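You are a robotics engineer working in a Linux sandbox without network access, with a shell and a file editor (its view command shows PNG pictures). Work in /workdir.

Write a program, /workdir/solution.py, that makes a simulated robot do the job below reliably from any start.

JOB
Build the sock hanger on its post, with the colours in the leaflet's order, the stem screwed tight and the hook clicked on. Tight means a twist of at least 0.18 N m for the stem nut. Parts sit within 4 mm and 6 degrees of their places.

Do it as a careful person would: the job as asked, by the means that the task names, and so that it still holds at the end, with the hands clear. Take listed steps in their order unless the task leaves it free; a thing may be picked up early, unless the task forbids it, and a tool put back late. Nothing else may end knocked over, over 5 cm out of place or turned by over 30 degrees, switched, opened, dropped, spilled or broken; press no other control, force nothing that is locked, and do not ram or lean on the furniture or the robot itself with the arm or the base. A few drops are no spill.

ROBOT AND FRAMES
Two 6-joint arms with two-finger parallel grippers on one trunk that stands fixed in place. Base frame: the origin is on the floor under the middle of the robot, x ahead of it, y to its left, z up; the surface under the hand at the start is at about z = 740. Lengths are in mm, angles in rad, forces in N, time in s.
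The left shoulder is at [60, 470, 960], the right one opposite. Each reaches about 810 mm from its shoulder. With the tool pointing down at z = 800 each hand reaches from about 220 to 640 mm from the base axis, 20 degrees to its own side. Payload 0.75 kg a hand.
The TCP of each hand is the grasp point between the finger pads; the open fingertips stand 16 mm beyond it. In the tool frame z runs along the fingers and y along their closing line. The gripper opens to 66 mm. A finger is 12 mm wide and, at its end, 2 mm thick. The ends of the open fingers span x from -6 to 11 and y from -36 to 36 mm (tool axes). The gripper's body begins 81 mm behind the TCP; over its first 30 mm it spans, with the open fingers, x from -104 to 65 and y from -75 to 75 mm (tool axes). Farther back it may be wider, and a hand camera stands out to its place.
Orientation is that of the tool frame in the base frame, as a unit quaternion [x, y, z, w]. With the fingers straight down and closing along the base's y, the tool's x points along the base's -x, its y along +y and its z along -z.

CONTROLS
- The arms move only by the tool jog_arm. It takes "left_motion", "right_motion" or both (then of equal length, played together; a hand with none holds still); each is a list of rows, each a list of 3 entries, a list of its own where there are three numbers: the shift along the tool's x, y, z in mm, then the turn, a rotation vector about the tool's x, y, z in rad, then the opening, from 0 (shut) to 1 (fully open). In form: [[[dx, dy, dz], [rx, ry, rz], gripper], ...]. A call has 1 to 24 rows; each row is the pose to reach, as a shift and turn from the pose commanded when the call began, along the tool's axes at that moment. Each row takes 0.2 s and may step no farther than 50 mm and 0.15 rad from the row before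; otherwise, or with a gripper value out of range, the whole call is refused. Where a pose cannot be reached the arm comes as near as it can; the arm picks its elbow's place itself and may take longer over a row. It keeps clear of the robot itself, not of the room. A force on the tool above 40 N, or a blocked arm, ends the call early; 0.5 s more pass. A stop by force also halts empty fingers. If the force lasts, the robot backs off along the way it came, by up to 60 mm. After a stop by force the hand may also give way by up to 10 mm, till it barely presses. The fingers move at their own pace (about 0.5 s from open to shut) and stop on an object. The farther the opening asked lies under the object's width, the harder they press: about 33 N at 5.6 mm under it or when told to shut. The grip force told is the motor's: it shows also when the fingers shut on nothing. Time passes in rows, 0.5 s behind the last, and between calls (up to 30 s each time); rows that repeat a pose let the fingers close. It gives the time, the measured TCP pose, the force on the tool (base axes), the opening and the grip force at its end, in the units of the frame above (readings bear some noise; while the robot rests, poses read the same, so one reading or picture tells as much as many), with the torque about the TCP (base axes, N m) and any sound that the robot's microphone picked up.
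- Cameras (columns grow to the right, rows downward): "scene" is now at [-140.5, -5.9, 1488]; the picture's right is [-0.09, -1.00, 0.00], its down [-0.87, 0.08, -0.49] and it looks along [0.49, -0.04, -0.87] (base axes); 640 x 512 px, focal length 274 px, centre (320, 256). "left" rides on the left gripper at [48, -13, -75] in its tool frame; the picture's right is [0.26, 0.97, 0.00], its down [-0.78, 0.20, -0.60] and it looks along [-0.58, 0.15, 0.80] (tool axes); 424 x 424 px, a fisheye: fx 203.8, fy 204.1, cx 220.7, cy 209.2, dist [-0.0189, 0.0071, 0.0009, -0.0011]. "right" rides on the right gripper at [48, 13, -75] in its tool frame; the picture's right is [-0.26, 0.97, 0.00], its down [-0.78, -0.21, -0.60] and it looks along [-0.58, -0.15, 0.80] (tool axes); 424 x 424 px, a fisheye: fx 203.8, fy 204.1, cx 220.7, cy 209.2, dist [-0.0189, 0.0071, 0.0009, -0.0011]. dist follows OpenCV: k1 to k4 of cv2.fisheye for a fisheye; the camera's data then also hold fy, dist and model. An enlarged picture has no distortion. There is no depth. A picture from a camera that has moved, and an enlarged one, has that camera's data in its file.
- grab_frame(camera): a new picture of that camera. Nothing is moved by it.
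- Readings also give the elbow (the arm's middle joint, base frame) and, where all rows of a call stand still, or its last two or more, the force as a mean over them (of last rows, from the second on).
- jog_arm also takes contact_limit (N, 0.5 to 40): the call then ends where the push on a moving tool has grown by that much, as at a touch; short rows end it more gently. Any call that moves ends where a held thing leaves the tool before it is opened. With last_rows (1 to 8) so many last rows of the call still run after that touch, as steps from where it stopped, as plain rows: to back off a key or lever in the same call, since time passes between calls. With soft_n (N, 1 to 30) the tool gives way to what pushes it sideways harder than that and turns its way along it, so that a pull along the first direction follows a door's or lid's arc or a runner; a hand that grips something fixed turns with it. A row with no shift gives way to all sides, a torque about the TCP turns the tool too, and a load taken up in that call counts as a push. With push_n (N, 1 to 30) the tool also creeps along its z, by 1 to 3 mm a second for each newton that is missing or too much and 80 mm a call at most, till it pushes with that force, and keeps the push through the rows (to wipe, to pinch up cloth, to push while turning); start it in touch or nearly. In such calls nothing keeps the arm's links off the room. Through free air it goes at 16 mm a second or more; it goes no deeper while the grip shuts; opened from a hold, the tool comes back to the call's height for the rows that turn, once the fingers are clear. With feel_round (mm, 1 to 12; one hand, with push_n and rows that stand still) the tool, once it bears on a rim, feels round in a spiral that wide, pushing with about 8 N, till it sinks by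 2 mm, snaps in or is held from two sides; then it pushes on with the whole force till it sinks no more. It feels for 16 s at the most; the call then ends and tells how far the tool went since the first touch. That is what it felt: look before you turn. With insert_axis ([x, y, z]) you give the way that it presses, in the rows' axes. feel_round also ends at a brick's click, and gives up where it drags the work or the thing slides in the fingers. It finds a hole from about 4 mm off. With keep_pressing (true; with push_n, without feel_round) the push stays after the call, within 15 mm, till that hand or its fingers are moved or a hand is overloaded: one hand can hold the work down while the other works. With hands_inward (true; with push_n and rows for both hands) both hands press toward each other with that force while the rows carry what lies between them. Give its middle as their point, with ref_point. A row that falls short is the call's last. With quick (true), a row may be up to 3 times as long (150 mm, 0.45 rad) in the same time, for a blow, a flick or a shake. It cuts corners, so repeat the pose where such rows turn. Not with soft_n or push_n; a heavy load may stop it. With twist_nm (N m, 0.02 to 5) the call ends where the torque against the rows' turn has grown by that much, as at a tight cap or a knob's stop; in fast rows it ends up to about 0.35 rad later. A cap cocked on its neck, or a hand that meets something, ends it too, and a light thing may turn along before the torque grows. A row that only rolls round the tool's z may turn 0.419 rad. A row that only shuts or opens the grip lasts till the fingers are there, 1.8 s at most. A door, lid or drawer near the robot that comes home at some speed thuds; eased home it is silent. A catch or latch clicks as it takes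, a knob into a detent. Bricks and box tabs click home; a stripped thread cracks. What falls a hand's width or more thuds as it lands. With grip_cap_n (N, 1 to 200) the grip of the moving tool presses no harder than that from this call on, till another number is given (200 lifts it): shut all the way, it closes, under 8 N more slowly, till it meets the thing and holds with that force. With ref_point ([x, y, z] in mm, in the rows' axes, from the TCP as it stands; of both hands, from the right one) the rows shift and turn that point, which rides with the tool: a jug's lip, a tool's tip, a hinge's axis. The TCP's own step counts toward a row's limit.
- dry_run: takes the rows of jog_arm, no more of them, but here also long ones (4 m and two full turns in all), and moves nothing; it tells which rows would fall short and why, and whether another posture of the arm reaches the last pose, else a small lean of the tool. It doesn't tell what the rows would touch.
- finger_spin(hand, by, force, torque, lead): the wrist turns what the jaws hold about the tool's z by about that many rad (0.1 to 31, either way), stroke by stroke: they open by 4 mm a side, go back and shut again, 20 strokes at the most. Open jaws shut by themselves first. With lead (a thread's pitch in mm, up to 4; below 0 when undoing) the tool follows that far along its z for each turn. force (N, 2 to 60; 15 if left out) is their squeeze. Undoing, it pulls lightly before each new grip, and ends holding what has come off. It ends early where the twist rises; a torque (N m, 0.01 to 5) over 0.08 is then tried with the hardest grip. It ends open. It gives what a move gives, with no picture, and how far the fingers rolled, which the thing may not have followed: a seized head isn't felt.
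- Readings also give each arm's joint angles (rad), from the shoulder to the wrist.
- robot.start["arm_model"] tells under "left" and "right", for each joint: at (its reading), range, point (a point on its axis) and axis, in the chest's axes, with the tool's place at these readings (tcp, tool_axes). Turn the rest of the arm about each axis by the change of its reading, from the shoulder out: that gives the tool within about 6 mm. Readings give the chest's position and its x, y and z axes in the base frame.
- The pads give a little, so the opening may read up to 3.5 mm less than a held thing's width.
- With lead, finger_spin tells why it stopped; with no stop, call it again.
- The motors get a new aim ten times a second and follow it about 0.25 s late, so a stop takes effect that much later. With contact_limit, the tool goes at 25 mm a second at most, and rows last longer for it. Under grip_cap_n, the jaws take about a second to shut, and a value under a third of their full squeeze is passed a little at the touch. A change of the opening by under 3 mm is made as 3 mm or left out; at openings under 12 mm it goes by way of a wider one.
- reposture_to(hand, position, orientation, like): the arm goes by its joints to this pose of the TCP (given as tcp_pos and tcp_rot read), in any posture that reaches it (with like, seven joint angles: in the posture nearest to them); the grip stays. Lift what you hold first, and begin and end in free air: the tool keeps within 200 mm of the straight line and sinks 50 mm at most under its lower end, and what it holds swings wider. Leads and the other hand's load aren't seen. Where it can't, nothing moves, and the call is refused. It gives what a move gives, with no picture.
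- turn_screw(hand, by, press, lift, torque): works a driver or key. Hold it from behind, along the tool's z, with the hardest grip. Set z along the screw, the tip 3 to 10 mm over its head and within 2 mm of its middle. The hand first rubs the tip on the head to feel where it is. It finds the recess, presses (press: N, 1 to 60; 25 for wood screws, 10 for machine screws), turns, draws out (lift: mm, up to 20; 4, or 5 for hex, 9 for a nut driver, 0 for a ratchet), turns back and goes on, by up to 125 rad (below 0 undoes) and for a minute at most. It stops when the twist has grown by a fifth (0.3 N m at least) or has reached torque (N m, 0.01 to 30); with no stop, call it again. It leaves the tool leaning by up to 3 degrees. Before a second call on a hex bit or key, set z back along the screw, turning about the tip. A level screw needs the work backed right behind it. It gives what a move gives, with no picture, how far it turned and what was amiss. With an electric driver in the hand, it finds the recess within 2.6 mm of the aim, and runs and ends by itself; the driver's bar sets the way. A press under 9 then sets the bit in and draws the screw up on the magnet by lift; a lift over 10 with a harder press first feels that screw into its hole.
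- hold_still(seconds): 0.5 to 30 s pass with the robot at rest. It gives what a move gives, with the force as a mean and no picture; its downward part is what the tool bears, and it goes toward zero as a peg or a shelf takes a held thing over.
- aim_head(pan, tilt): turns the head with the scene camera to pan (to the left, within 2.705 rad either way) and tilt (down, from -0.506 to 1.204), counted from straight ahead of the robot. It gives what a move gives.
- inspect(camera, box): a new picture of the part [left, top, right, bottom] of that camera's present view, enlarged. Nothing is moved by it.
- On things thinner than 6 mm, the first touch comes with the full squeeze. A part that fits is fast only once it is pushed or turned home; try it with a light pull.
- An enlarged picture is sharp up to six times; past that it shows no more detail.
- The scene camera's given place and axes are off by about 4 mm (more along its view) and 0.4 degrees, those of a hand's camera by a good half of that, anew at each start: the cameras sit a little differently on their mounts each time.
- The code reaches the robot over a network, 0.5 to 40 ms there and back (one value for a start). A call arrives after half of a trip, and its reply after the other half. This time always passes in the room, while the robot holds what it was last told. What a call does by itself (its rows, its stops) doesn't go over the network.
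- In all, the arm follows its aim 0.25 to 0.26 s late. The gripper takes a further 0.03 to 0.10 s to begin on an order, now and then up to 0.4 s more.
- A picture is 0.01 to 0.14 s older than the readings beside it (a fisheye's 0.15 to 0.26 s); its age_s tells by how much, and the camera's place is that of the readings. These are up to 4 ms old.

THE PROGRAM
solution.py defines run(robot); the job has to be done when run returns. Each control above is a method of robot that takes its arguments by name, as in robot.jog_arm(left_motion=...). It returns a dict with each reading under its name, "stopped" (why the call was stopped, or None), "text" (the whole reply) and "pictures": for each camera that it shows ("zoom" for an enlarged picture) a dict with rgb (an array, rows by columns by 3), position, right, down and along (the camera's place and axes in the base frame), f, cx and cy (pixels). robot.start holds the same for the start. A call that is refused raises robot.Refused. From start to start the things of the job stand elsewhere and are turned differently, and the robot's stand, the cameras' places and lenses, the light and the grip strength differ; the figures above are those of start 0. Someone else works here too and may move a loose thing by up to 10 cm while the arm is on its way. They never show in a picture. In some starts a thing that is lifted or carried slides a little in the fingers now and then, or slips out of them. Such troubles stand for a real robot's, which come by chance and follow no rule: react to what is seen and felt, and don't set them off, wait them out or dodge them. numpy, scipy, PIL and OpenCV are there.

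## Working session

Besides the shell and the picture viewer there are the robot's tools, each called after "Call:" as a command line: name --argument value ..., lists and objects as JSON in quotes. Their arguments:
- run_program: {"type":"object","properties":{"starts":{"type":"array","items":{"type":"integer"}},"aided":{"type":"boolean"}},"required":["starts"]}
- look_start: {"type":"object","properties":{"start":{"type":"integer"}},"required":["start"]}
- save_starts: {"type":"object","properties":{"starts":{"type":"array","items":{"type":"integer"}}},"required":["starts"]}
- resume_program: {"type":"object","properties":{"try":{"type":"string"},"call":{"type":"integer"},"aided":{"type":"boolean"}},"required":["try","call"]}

Start 0 reads:
time_s: 0.0
left_tcp_pos: [332.5, 118.6, 1012.3]
left_tcp_rot: [0.002, 1.0, 0.005, -0.004]
left_force: [-0.5, 0.0, -0.5]
left_wrist_torque: [0.0, -0.02, 0.01]
left_grip_width: 66.0
left_grasp_force: 0.1
left_joint angles: [0.911, 0.307, 0.0, 1.316, 0.002, 1.532, 0.906]
left_elbow: [151.1, 353.0, 1227.9]
right_tcp_pos: [308.3, -172.5, 1074.7]
right_tcp_rot: [-0.002, 1.0, -0.006, -0.005]
right_force: [1.0, 0.4, 0.0]
right_wrist_torque: [-0.01, -0.02, -0.01]
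right_grip_width: 66.0
right_grasp_force: 0.0
right_joint angles: [0.876, 0.108, 0.0, 1.388, 0.0, 1.663, 0.871]
right_elbow: [118.9, -400.0, 1252.1]
chest position: [-0.0, 0.1, 959.9]
chest axes: [[1.0, -0.0004, 0.0], [0.0004, 1.0, 0.0], [0.0, 0.0, 1.0]]
head pan, tilt: [-0.091, 1.054]
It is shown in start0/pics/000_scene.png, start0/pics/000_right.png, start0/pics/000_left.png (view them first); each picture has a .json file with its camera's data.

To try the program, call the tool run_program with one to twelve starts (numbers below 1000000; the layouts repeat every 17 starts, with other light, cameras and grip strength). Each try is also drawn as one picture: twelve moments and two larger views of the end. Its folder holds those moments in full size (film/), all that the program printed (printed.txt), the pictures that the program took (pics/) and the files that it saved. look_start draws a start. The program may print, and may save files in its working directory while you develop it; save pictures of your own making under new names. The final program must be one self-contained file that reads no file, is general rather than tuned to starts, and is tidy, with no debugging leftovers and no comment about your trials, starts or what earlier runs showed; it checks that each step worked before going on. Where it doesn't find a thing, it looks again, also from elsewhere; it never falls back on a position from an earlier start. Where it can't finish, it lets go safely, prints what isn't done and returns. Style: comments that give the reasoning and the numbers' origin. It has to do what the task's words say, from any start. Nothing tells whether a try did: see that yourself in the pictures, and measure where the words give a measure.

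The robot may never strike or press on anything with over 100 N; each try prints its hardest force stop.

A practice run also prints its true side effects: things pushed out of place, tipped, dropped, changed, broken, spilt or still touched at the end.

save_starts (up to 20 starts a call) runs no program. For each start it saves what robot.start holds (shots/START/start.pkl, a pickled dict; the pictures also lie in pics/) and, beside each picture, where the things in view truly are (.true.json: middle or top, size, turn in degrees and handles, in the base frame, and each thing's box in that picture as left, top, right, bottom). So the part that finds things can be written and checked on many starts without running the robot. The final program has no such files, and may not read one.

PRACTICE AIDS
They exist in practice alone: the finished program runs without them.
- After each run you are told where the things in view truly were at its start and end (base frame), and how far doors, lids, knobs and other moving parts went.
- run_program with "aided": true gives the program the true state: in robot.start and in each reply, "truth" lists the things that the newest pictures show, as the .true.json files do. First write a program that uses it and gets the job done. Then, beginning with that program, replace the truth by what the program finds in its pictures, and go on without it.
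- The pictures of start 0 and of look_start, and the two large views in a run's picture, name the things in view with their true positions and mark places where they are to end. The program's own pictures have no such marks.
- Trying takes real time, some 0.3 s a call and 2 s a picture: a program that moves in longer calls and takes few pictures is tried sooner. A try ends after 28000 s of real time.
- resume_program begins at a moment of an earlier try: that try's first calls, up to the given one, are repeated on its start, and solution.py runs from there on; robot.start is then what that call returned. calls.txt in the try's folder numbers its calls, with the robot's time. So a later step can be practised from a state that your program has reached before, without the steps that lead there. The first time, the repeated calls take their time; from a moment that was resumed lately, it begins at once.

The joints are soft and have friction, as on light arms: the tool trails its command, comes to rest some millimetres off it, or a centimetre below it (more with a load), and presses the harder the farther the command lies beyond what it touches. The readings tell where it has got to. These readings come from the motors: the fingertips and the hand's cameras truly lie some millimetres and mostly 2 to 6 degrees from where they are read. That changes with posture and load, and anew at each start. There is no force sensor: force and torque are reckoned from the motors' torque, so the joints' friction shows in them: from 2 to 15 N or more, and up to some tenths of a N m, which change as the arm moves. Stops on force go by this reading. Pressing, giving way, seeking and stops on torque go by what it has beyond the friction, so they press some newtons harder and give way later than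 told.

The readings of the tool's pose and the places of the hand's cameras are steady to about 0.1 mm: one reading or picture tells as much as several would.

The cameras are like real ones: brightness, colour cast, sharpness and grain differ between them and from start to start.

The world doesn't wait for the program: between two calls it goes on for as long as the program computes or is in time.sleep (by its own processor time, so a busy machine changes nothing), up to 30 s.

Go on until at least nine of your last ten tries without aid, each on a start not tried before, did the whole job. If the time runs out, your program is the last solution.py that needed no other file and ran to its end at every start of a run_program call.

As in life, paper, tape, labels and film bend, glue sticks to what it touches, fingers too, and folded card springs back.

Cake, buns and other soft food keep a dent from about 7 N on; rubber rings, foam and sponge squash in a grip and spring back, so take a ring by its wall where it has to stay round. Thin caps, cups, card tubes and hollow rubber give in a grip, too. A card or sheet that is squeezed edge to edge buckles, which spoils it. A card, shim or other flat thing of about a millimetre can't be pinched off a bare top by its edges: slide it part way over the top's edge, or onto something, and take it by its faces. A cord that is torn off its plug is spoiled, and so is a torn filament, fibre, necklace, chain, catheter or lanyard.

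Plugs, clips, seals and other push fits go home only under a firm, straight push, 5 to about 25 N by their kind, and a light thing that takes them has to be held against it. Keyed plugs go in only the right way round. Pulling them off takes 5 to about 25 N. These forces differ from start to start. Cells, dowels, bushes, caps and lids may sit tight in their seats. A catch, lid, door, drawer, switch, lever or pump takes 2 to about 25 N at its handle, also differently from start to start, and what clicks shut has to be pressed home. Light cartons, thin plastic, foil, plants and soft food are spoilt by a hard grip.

```bash
cd /workdir; ls -laR . | head -50; cat start0/pics/*.json; nproc; free -g; python3 -c "import cv2, scipy, numpy; print(cv2.__version__, scipy.__version__, numpy.__version__)"
```

```text
.:
total 16
drwxr-xr-x  4 agent agent 4096 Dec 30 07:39 .
drwxr-xr-x 22 root  root  4096 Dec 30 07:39 ..
drwxr-xr-x  2 agent agent 4096 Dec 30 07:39 pics
drwxr-xr-x  3 agent agent 4096 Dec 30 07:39 start0

./pics:
total 8
drwxr-xr-x 2 agent agent 4096 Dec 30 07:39 .
drwxr-xr-x 4 agent agent 4096 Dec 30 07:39 ..

./start0:
total 12
drwxr-xr-x 3 agent agent 4096 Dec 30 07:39 .
drwxr-xr-x 4 agent agent 4096 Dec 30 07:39 ..
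drwxr-xr-x 2 agent agent 4096 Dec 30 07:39 pics

./start0/pics:
total 968
drwxr-xr-x 2 agent agent   4096 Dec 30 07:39 .
drwxr-xr-x 3 agent agent   4096 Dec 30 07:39 ..
-rw-r--r-- 1 agent agent    272 Jan  1  1970 000_left.json
-rw-r--r-- 1 agent agent 257574 Jan  1  1970 000_left.png
-rw-r--r-- 1 agent agent    274 Jan  1  1970 000_right.json
-rw-r--r-- 1 agent agent 247664 Jan  1  1970 000_right.png
-rw-r--r-- 1 agent agent    197 Jan  1  1970 000_scene.json
-rw-r--r-- 1 agent agent 459825 Jan  1  1970 000_scene.png
{"position": [286.0, 104.9, 1087.9], "right": [-0.2509, 0.9679, 0.0115], "down": [0.7819, 0.1957, 0.592], "along": [0.5707, 0.1576, -0.8059], "f": 203.8, "cx": 220.7, "cy": 209.2, "fy": 204.1, "dist": [-0.0189, 0.0071, 0.0009, -0.0011], "model": "fisheye", "age_s": 0.233}{"position": [261.6, -158.8, 1150.2], "right": [0.2544, 0.967, -0.0145], "down": [0.782, -0.1968, 0.5913], "along": [0.5689, -0.1619, -0.8063], "f": 203.8, "cx": 220.7, "cy": 209.2, "fy": 204.1, "dist": [-0.0189, 0.0071, 0.0009, -0.0011], "model": "fisheye", "age_s": 0.191}{"position": [-140.5, -5.9, 1488.0], "right": [-0.0907, -0.9959, 0.0], "down": [-0.8661, 0.0789, -0.4936], "along": [0.4915, -0.0448, -0.8697], "f": 274.2, "cx": 320.0, "cy": 256.0, "age_s": 0.029}2
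               total        used        free      shared  buff/cache   available
Mem:               3           0           3           0           0           3
Swap:              0           0           0
4.12.0 1.16.1 2.3.5
```

View /workdir/start0/pics/000_scene.png

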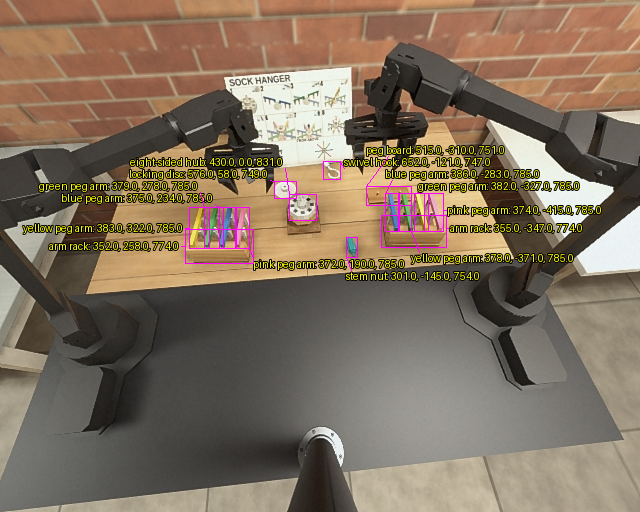

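View /workdir/start0/pics/000_right.png

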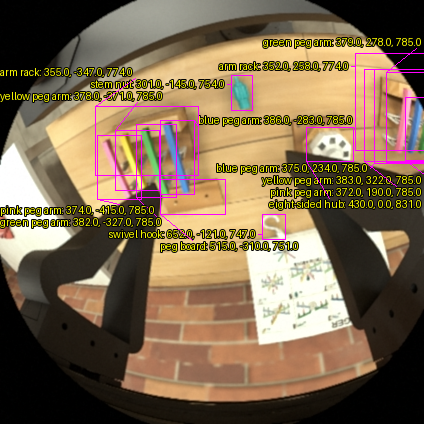

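View /workdir/start0/pics/000_left.png

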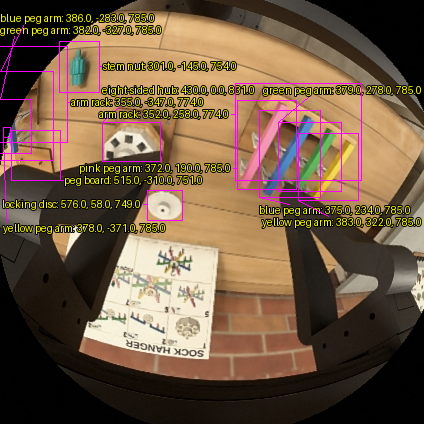

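Call:
save_starts --starts '[0,1,2,3,4,5,6,7,8,9,10,11,12,13,14,15,16]'

```text
shots/0: start.pkl, pics/000_scene.true.json, pics/000_right.true.json, pics/000_left.true.json
shots/1: start.pkl, pics/000_scene.true.json, pics/000_right.true.json, pics/000_left.true.json
shots/2: start.pkl, pics/000_scene.true.json, pics/000_right.true.json, pics/000_left.true.json
shots/3: start.pkl, pics/000_scene.true.json, pics/000_right.true.json, pics/000_left.true.json
shots/4: start.pkl, pics/000_scene.true.json, pics/000_right.true.json, pics/000_left.true.json
shots/5: start.pkl, pics/000_scene.true.json, pics/000_right.true.json, pics/000_left.true.json
shots/6: start.pkl, pics/000_scene.true.json, pics/000_right.true.json, pics/000_left.true.json
shots/7: start.pkl, pics/000_scene.true.json, pics/000_right.true.json, pics/000_left.true.json
shots/8: start.pkl, pics/000_scene.true.json, pics/000_right.true.json, pics/000_left.true.json
shots/9: start.pkl, pics/000_scene.true.json, pics/000_right.true.json, pics/000_left.true.json
shots/10: start.pkl, pics/000_scene.true.json, pics/000_right.true.json, pics/000_left.true.json
shots/11: start.pkl, pics/000_scene.true.json, pics/000_right.true.json, pics/000_left.true.json
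shots/12: start.pkl, pics/000_scene.true.json, pics/000_right.true.json, pics/000_left.true.json
shots/13: start.pkl, pics/000_scene.true.json, pics/000_right.true.json, pics/000_left.true.json
shots/14: start.pkl, pics/000_scene.true.json, pics/000_right.true.json, pics/000_left.true.json
shots/15: start.pkl, pics/000_scene.true.json, pics/000_right.true.json, pics/000_left.true.json
shots/16: start.pkl, pics/000_scene.true.json, pics/000_right.true.json, pics/000_left.true.json
```

```bash
cd /workdir; cat > solution.py <<'EOF'
def run(robot):
    print(robot.start.keys())
    for k,v in robot.start.items():
        if k!='pictures': print(k, v)
    for box in ([215,60,365,180],[220,65,295,125],[285,65,360,125],[220,110,295,170],[285,110,360,170],[265,165,345,245],[175,190,275,270],[360,175,460,255],[310,150,390,270]):
        r=robot.inspect(camera="scene", box=box)
        print(r['text'])
        print({k:(v if k!='rgb' else v.shape) for k,v in r['pictures']['zoom'].items()})
EOF
```

```text
(no output)
```

Call:
run_program --starts '[0]' --aided true

```text
start 0: the program ran to its end; ended at 0 s after 9 calls; force stops 0; side effects: none; picture: runs/002_start0/film.png
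truly, at the start (base frame, mm): blue peg arm middle [375.0, 234.0, 785.0], turned -5.0 degrees; green peg arm middle [382.0, -327.0, 785.0], turned -5.0 degrees; yellow peg arm middle [383.0, 322.0, 785.0], turned -5.0 degrees; pink peg arm middle [374.0, -415.0, 785.0], turned -5.0 degrees; blue peg arm middle [386.0, -283.0, 785.0], turned -5.0 degrees; green peg arm middle [379.0, 278.0, 785.0], turned -5.0 degrees; yellow peg arm middle [378.0, -371.0, 785.0], turned -5.0 degrees; pink peg arm middle [372.0, 190.0, 785.0], turned -5.0 degrees; locking disc middle [576.0, 58.0, 749.0], turned -144.0 degrees; stem nut middle [301.0, -145.0, 754.0], turned 4.0 degrees; swivel hook middle [652.0, -121.0, 747.0], turned -64.0 degrees; eight-sided hub middle [430.0, 0.0, 831.0], turned -90.0 degrees; arm rack middle [352.0, 258.0, 774.0], turned -95.0 degrees; arm rack middle [355.0, -347.0, 774.0], turned -95.0 degrees; peg board middle [515.0, -310.0, 751.0], turned -90.0 degrees
truly, at the end (base frame, mm): blue peg arm middle [375.0, 234.0, 785.0], turned -5.0 degrees; green peg arm middle [382.0, -327.0, 785.0], turned -5.0 degrees; yellow peg arm middle [383.0, 322.0, 785.0], turned -5.0 degrees; pink peg arm middle [374.0, -415.0, 785.0], turned -5.0 degrees; blue peg arm middle [386.0, -283.0, 785.0], turned -5.0 degrees; green peg arm middle [379.0, 278.0, 785.0], turned -5.0 degrees; yellow peg arm middle [378.0, -371.0, 785.0], turned -5.0 degrees; pink peg arm middle [372.0, 190.0, 785.0], turned -5.0 degrees; locking disc middle [576.0, 58.0, 749.0], turned -144.0 degrees; stem nut middle [301.0, -145.0, 754.0], turned 4.0 degrees; swivel hook middle [652.0, -121.0, 747.0], turned -64.0 degrees; eight-sided hub middle [430.0, 0.0, 831.0], turned -90.0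 degrees; arm rack middle [352.0, 258.0, 774.0], turned -95.0 degrees; arm rack middle [355.0, -347.0, 774.0], turned -95.0 degrees; peg board middle [515.0, -310.0, 751.0], turned -90.0 degrees
 1170.1, 'cx': 448.0, 'cy': 836.3, 'age_s': 0.026, 'rgb': (512, 640, 3)}
8.54 times; it has an f, cx and cy of its own
{'position': array([-140.5,   -6. , 1488. ]), 'right': array([-0.0903, -0.9959,  0.    ]), 'down': array([-0.8662,  0.0786, -0.4936]), 'along': array([ 0.4915, -0.0446, -0.8697]), 'f': 2340.3, 'cx': 853.3, 'cy': 1629.9, 'age_s': 0.013, 'rgb': (512, 640, 3)}
8.54 times; it has an f, cx and cy of its own
{'position': array([-140.5,   -6. , 1488. ]), 'right': array([-0.0903, -0.9959,  0.    ]), 'down': array([-0.8662,  0.0785, -0.4936]), 'along': array([ 0.4915, -0.0446, -0.8697]), 'f': 2340.3, 'cx': 298.7, 'cy': 1629.9, 'age_s': 0.033, 'rgb': (512, 640, 3)}
8.54 times; it has an f, cx and cy of its own
{'position': array([-140.5,   -6. , 1488. ]), 'right': array([-0.0903, -0.9959,  0.    ]), 'down': array([-0.8662,  0.0785, -0.4936]), 'along': array([ 0.4915, -0.0446, -0.8697]), 'f': 2340.3, 'cx': 853.3, 'cy': 1245.9, 'age_s': 0.03, 'rgb': (512, 640, 3)}
8.54 times; it has an f, cx and cy of its own
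{'position': array([-140.5,   -6. , 1488. ]), 'right': array([-0.0902, -0.9959,  0.    ]), 'down': array([-0.8662,  0.0785, -0.4936]), 'along': array([ 0.4915, -0.0445, -0.8697]), 'f': 2340.3, 'cx': 298.7, 'cy': 1245.9, 'age_s': 0.016, 'rgb': (512, 640, 3)}
6.40 times; it has an f, cx and cy of its own
{'position': array([-140.5,   -6. , 1488. ]), 'right': array([-0.0902, -0.9959,  0.    ]), 'down': array([-0.8662,  0.0785, -0.4936]), 'along': array([ 0.4915, -0.0445, -0.8697]), 'f': 1755.2, 'cx': 416.0, 'cy': 582.4, 'age_s': 0.013, 'rgb': (512, 640, 3)}
6.40 times; it has an f, cx and cy of its own
{'position': array([-140.5,   -6. , 1488. ]), 'right': array([-0.0902, -0.9959,  0.    ]), 'down': array([-0.8662,  0.0785, -0.4936]), 'along': array([ 0.4915, -0.0445, -0.8697]), 'f': 1755.2, 'cx': 928.0, 'cy': 422.4, 'age_s': 0.033, 'rgb': (512, 640, 3)}
6.40 times; it has an f, cx and cy of its own
{'position': array([-140.5,   -6. , 1488. ]), 'right': array([-0.0902, -0.9959,  0.    ]), 'down': array([-0.8662,  0.0785, -0.4936]), 'along': array([ 0.4915, -0.0445, -0.8697]), 'f': 1755.2, 'cx': -256.0, 'cy': 518.4, 'age_s': 0.03, 'rgb': (512, 640, 3)}
4.27 times; it has an f, cx and cy of its own
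{'position': array([-140.5,   -6. , 1488. ]), 'right': array([-0.0902, -0.9959,  0.    ]), 'down': array([-0.8662,  0.0785, -0.4936]), 'along': array([ 0.4915, -0.0445, -0.8697]), 'f': 1170.1, 'cx': 192.0, 'cy': 452.3, 'age_s': 0.017, 'rgb': (512, 640, 3)}
```

```bash
cd /workdir; ls -R runs | head -80; cat runs/002_start0/printed.txt | head -60; cat shots/0/pics/000_scene.true.json
```

```text
runs:
002_start0

runs/002_start0:
calls.txt
film
film.png
pics
printed.txt
solution.py

runs/002_start0/film:
00_0s.png
01_0s.png
02_0s.png
03_0s.png
04_0s.png
05_0s.png
06_0s.png
07_0s.png
08_0s.png
09_0s.png
10_0s.png
11_0s.png

runs/002_start0/pics:
000_left.json
000_left.png
000_right.json
000_right.png
000_scene.json
000_scene.png
001_zoom.json
001_zoom.png
002_zoom.json
002_zoom.png
003_zoom.json
003_zoom.png
004_zoom.json
004_zoom.png
005_zoom.json
005_zoom.png
006_zoom.json
006_zoom.png
007_zoom.json
007_zoom.png
008_zoom.json
008_zoom.png
009_zoom.json
009_zoom.png
dict_keys(['stopped', 'text', 'time_s', 'left_tcp_pos', 'left_tcp_rot', 'left_force', 'left_wrist_torque', 'left_grip_width', 'left_grasp_force', 'left_joint angles', 'left_elbow', 'right_tcp_pos', 'right_tcp_rot', 'right_force', 'right_wrist_torque', 'right_grip_width', 'right_grasp_force', 'right_joint angles', 'right_elbow', 'chest position', 'chest axes', 'head pan, tilt', 'truth', 'pictures', 'arm_model'])
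stopped None
text time_s: 0.0
left_tcp_pos: [332.5, 118.6, 1012.3]
left_tcp_rot: [0.002, 1.0, 0.005, -0.004]
left_force: [-0.5, 0.0, -0.5]
left_wrist_torque: [0.0, -0.02, 0.01]
left_grip_width: 66.0
left_grasp_force: 0.1
left_joint angles: [0.911, 0.307, 0.0, 1.316, 0.002, 1.532, 0.906]
left_elbow: [151.1, 353.0, 1227.9]
right_tcp_pos: [308.3, -172.5, 1074.7]
right_tcp_rot: [-0.002, 1.0, -0.006, -0.005]
right_force: [1.0, 0.4, 0.0]
right_wrist_torque: [-0.01, -0.02, -0.01]
right_grip_width: 66.0
right_grasp_force: 0.0
right_joint angles: [0.876, 0.108, 0.0, 1.388, 0.0, 1.663, 0.871]
right_elbow: [118.9, -400.0, 1252.1]
chest position: [-0.0, 0.1, 959.9]
chest axes: [[1.0, -0.0004, 0.0], [0.0004, 1.0, 0.0], [0.0, 0.0, 1.0]]
head pan, tilt: [-0.091, 1.054]
time_s 0.0
left_tcp_pos [332.5, 118.6, 1012.3]
left_tcp_rot [0.002, 1.0, 0.005, -0.004]
left_force [-0.5, 0.0, -0.5]
left_wrist_torque [0.0, -0.02, 0.01]
left_grip_width 66.0
left_grasp_force 0.1
left_joint angles [0.911, 0.307, 0.0, 1.316, 0.002, 1.532, 0.906]
left_elbow [151.1, 353.0, 1227.9]
right_tcp_pos [308.3, -172.5, 1074.7]
right_tcp_rot [-0.002, 1.0, -0.006, -0.005]
right_force [1.0, 0.4, 0.0]
right_wrist_torque [-0.01, -0.02, -0.01]
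right_grip_width 66.0
right_grasp_force 0.0
right_joint angles [0.876, 0.108, 0.0, 1.388, 0.0, 1.663, 0.871]
right_elbow [118.9, -400.0, 1252.1]
chest position [-0.0, 0.1, 959.9]
chest axes [[1.0, -0.0004, 0.0], [0.0004, 1.0, 0.0], [0.0, 0.0, 1.0]]
head pan, tilt [-0.091, 1.054]
truth [{'name': 'blue peg arm', 'centre': [375.0, 234.0, 785.0], 'size': [144.0, 12.0, 71.0], 'yaw': -5.0, 'tilt': 2, 'foot_top_z': [747.0, 823.0]}, {'name': 'green peg arm', 'centre': [382.0, -327.0, 785.0], 'size': [144.0, 12.0, 71.0], 'yaw': -5.0, 'tilt': 2, 'foot_top_z': [747.0, 823.0]}, {'name': 'yellow peg arm', 'centre': [383.0, 322.0, 785.0], 'size': [144.0, 12.0, 71.0], 'yaw': -5.0, 'tilt': 2, 'foot_top_z': [747.0, 823.0]}, {'name': 'pink peg arm', 'centre': [374.0, -415.0, 785.0], 'size': [144.0, 12.0, 71.0], 'yaw': -5.0, 'tilt': 2, 'foot_top_z': [747.0, 823.0]}, {'name': 'blue peg arm', 'centre': [386.0, -283.0, 785.0], 'size': [144.0, 12.0, 71.0], 'yaw': -5.0, 'tilt': 2, 'foot_top_z': [747.0, 823.0]}, {'name': 'green peg arm', 'centre': [379.0, 278.0, 785.0], 'size': [144.0, 12.0, 71.0], 'yaw': -5.0, 'tilt': 2, 'foot_top_z': [747.0, 823.0]}, {'name': 'yellow peg arm', 'centre': [378.0, -371.0, 785.0], 'size': [144.0, 12.0, 71.0], 'yaw': -5.0, 'tilt': 2, 'foot_top_z': [747.0, 823.0]}, {'name': 'pink peg arm', 'centre': [372.0, 190.0, 785.0], 'size': [144.0, 12.0, 71.0], 'yaw': -5.0, 'tilt': 2, 'foot_top_z': [747.0, 823.0]}, {'name': 'locking disc', 'centre': [576.0, 58.0, 749.0], 'size': [80.0, 80.0, 18.0], 'yaw': -144.0, 'tilt': 0, 'foot_top_z': [740.0, 758.0]}, {'name': 'stem nut', 'centre': [301.0, -145.0, 754.0], 'size': [28.0, 28.0, 66.0], 'yaw': 4.0, 'tilt': 90, 'foot_top_z': [740.0, 768.0]}, {'name': 'swivel hook', 'centre': [652.0, -121.0, 747.0], 'size': [49.0, 18.0, 91.0], 'yaw':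 -64.0, 'tilt': 95, 'foot_top_z': [734.0, 760.0]}, {'name': 'eight-sided hub', 'centre': [430.0, 0.0, 831.0], 'size': [82.0, 82.0, 79.0], 'yaw': -90.0, 'tilt': 0, 'foot_top_z': [792.0, 871.0]}, {'name': 'arm rack', 'centre': [352.0, 258.0, 774.0], 'size': [170.0, 120.0, 68.0], 'yaw': -95.0, 'tilt': 0, 'foot_top_z': [740.0, 808.0]}, {'name': 'arm rack', 'centre': [355.0, -347.0, 774.0], 'size': [170.0, 120.0, 68.0], 'yaw': -95.0, 'tilt': 0, 'foot_top_z': [740.0, 808.0]}, {'name': 'peg board', 'centre': [515.0, -310.0, 751.0], 'size': [150.0, 70.0, 23.0], 'yaw': -90.0, 'tilt': 0, 'foot_top_z': [740.0, 763.0]}]
arm_model {'left': {'at': [0.91071, 0.30805, 0.0, 1.31545, 0.00122, 1.53222, 0.906], 'range': [[-3.05433, 3.05433], [-1.81514, 1.22173], [0.0, 0.0], [0.03491, 3.10669], [-3.05433, 3.05433], [-1.8326, 2.19911], [-3.05433, 3.05433]], 'point': [[60.0, 470.0, -48.1], [60.0, 470.0, 0.0], [60.0, 470.0, 0.0], [150.6, 353.3, 267.8], [273.0, 195.6, 257.3], [334.3, 116.7, 252.0], [333.3, 117.8, 147.3]], 'axis': [[0.0, 0.0, -1.0], [0.7899, 0.6132, 0.0], [0.0, 0.0, 0.0], [0.7899, 0.6132, 0.0], [-0.6123, 0.7889, 0.0526], [0.7899, 0.6132, -0.0012], [0.0095, -0.0104, 0.9999]], 'slides': [False, False, False, False, False, False, False], 'tcp': [332.4, 118.7, 52.3], 'tool_axes': [[-1.0, 0.0039, 0.0088], [0.004, 0.9999, 0.0103], [-0.0087, 0.0104, -0.9999]]}, 'right': {'at': [0.87546, 0.10821, 0.0, 1.38684, 0.00052, 1.6626, 0.87144], 'range': [[-3.05433, 3.05433], [-1.81514, 1.22173], [0.0, 0.0], [0.03491, 3.10669], [-3.05433, 3.05433], [-1.8326, 2.19911], [-3.05433, 3.05433]], 'point': [[60.0, -470.0, -48.0], [60.0, -470.0, 0.0], [60.0, -470.0, 0.0], [118.7, -399.6, 291.8], [246.4, -246.5, 306.9], [310.3, -169.9, 314.5], [309.2, -171.2, 209.8]], 'axis': [[0.0, 0.0, 1.0], [-0.7679, 0.6406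, 0.0], [0.0, 0.0, 0.0], [-0.7679, 0.6406, 0.0], [0.6388, 0.7657, 0.0756], [-0.7679, 0.6406, 0.0006], [-0.0108, -0.012, -0.9999]], 'slides': [False, False, False, False, False, False, False], 'tcp': [308.2, -172.3, 114.8], 'tool_axes': [[-0.9999, -0.0032, 0.01], [-0.0033, 0.9999, -0.012], [-0.01, -0.012, -0.9999]]}}
4.27 times; it has an f, cx and cy of its own
{'position': array([-140.5,   -6. , 1488. ]), 'right': array([-0.0904, -0.9959,  0.    ]), 'down': array([-0.8661,  0.0787, -0.4936]), 'along': array([ 0.4915, -0.0446, -0.8697]), 'f': 1170.1, 'cx': 448.0, 'cy': 836.3, 'age_s': 0.026, 'rgb': (512, 640, 3)}
8.54 times; it has an f, cx and cy of its own
{'position': array([-140.5,   -6. , 1488. ]), 'right': array([-0.0903, -0.9959,  0.    ]), 'down': array([-0.8662,  0.0786, -0.4936]), 'along': array([ 0.4915, -0.0446, -0.8697]), 'f': 2340.3, 'cx': 853.3, 'cy': 1629.9, 'age_s': 0.013, 'rgb': (512, 640, 3)}
8.54 times; it has an f, cx and cy of its own
{'position': array([-140.5,   -6. , 1488. ]), 'right': array([-0.0903, -0.9959,  0.    ]), 'down': array([-0.8662,  0.0785, -0.4936]), 'along': array([ 0.4915, -0.0446, -0.8697]), 'f': 2340.3, 'cx': 298.7, 'cy': 1629.9, 'age_s': 0.033, 'rgb': (512, 640, 3)}
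8.54 times; it has an f, cx and cy of its own
{'position': array([-140.5,   -6. , 1488. ]), 'right': array([-0.0903, -0.9959,  0.    ]), 'down': array([-0.8662,  0.0785, -0.4936]), 'along': array([ 0.4915, -0.0446, -0.8697]), 'f': 2340.3, 'cx': 853.3, 'cy': 1245.9, 'age_s': 0.03, 'rgb': (512, 640, 3)}
8.54 times; it has an f, cx and cy of its own
{'position': array([-140.5,   -6. , 1488. ]), 'right': array([-0.0902, -0.9959,  0.    ]), 'down': array([-0.8662,  0.0785, -0.4936]), 'along': array([ 0.4915, -0.0445, -0.8697]), 'f': 2340.3, 'cx': 298.7, 'cy': 1245.9, 'age_s': 0.016, 'rgb': (512, 640, 3)}
6.40 times; it has an f, cx and cy of its own
{'position': array([-140.5,   -6. , 1488. ]), 'right': array([-0.0902, -0.9959,  0.    ]), 'down': array([-0.8662,  0.0785, -0.4936]), 'along': array([ 0.4915, -0.0445, -0.8697]), 'f': 1755.2, 'cx': 416.0, 'cy': 582.4, 'age_s': 0.013, 'rgb': (512, 640, 3)}
6.40 times; it has an f, cx and cy of its own
{'position': array([-140.5,   -6. , 1488. ]), 'right': array([-0.0902, -0.9959,  0.    ]), 'down': array([-0.8662,  0.0785, -0.4936]), 'along': array([ 0.4915, -0.0445, -0.8697]), 'f': 1755.2, 'cx': 928.0, 'cy': 422.4, 'age_s': 0.033, 'rgb': (512, 640, 3)}
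6.40 times; it has an f, cx and cy of its own
{'position': array([-140.5,   -6. , 1488. ]), 'right': array([-0.0902, -0.9959,  0.    ]), 'down': array([-0.8662,  0.0785, -0.4936]), 'along': array([ 0.4915, -0.0445, -0.8697]), 'f': 1755.2, 'cx': -256.0, 'cy': 518.4, 'age_s': 0.03, 'rgb': (512, 640, 3)}
{"time_s": 0.0, "things": [{"name": "blue peg arm", "centre": [375.0, 234.0, 785.0], "size": [144.0, 12.0, 71.0], "yaw": -5.0, "tilt": 2, "foot_top_z": [747.0, 823.0], "box": [219, 207, 236, 248]}, {"name": "green peg arm", "centre": [382.0, -327.0, 785.0], "size": [144.0, 12.0, 71.0], "yaw": -5.0, "tilt": 2, "foot_top_z": [747.0, 823.0], "box": [398, 193, 414, 231]}, {"name": "yellow peg arm", "centre": [383.0, 322.0, 785.0], "size": [144.0, 12.0, 71.0], "yaw": -5.0, "tilt": 2, "foot_top_z": [747.0, 823.0], "box": [189, 207, 209, 248]}, {"name": "pink peg arm", "centre": [374.0, -415.0, 785.0], "size": [144.0, 12.0, 71.0], "yaw": -5.0, "tilt": 2, "foot_top_z": [747.0, 823.0], "box": [424, 193, 443, 231]}, {"name": "blue peg arm", "centre": [386.0, -283.0, 785.0], "size": [144.0, 12.0, 71.0], "yaw": -5.0, "tilt": 2, "foot_top_z": [747.0, 823.0], "box": [385, 193, 399, 231]}, {"name": "green peg arm", "centre": [379.0, 278.0, 785.0], "size": [144.0, 12.0, 71.0], "yaw": -5.0, "tilt": 2, "foot_top_z": [747.0, 823.0], "box": [204, 207, 223, 248]}, {"name": "yellow peg arm", "centre": [378.0, -371.0, 785.0], "size": [144.0, 12.0, 71.0], "yaw": -5.0, "tilt": 2, "foot_top_z": [747.0, 823.0], "box": [411, 193, 428, 231]}, {"name": "pink peg arm", "centre": [372.0, 190.0, 785.0], "size": [144.0, 12.0, 71.0], "yaw": -5.0, "tilt": 2, "foot_top_z": [747.0, 823.0], "box": [235, 207, 249, 248]}, {"name": "locking disc", "centre": [576.0, 58.0, 749.0], "size": [80.0, 80.0, 18.0], "yaw": -144.0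, "tilt": 0, "foot_top_z": [740.0, 758.0], "box": [274, 181, 296, 198]}, {"name": "stem nut", "centre": [301.0, -145.0, 754.0], "size": [28.0, 28.0, 66.0], "yaw": 4.0, "tilt": 90, "foot_top_z": [740.0, 768.0], "box": [346, 237, 357, 257]}, {"name": "swivel hook", "centre": [652.0, -121.0, 747.0], "size": [49.0, 18.0, 91.0], "yaw": -64.0, "tilt": 95, "foot_top_z": [734.0, 760.0], "box": [323, 161, 340, 179]}, {"name": "eight-sided hub", "centre": [430.0, 0.0, 831.0], "size": [82.0, 82.0, 79.0], "yaw": -90.0, "tilt": 0, "foot_top_z": [792.0, 871.0], "box": [289, 194, 316, 220]}, {"name": "arm rack", "centre": [352.0, 258.0, 774.0], "size": [170.0, 120.0, 68.0], "yaw": -95.0, "tilt": 0, "foot_top_z": [740.0, 808.0], "box": [185, 229, 253, 263]}, {"name": "arm rack", "centre": [355.0, -347.0, 774.0], "size": [170.0, 120.0, 68.0], "yaw": -95.0, "tilt": 0, "foot_top_z": [740.0, 808.0], "box": [381, 215, 446, 247]}, {"name": "peg board", "centre": [515.0, -310.0, 751.0], "size": [150.0, 70.0, 23.0], "yaw": -90.0, "tilt": 0, "foot_top_z": [740.0, 763.0], "box": [366, 186, 411, 205]}]}
```

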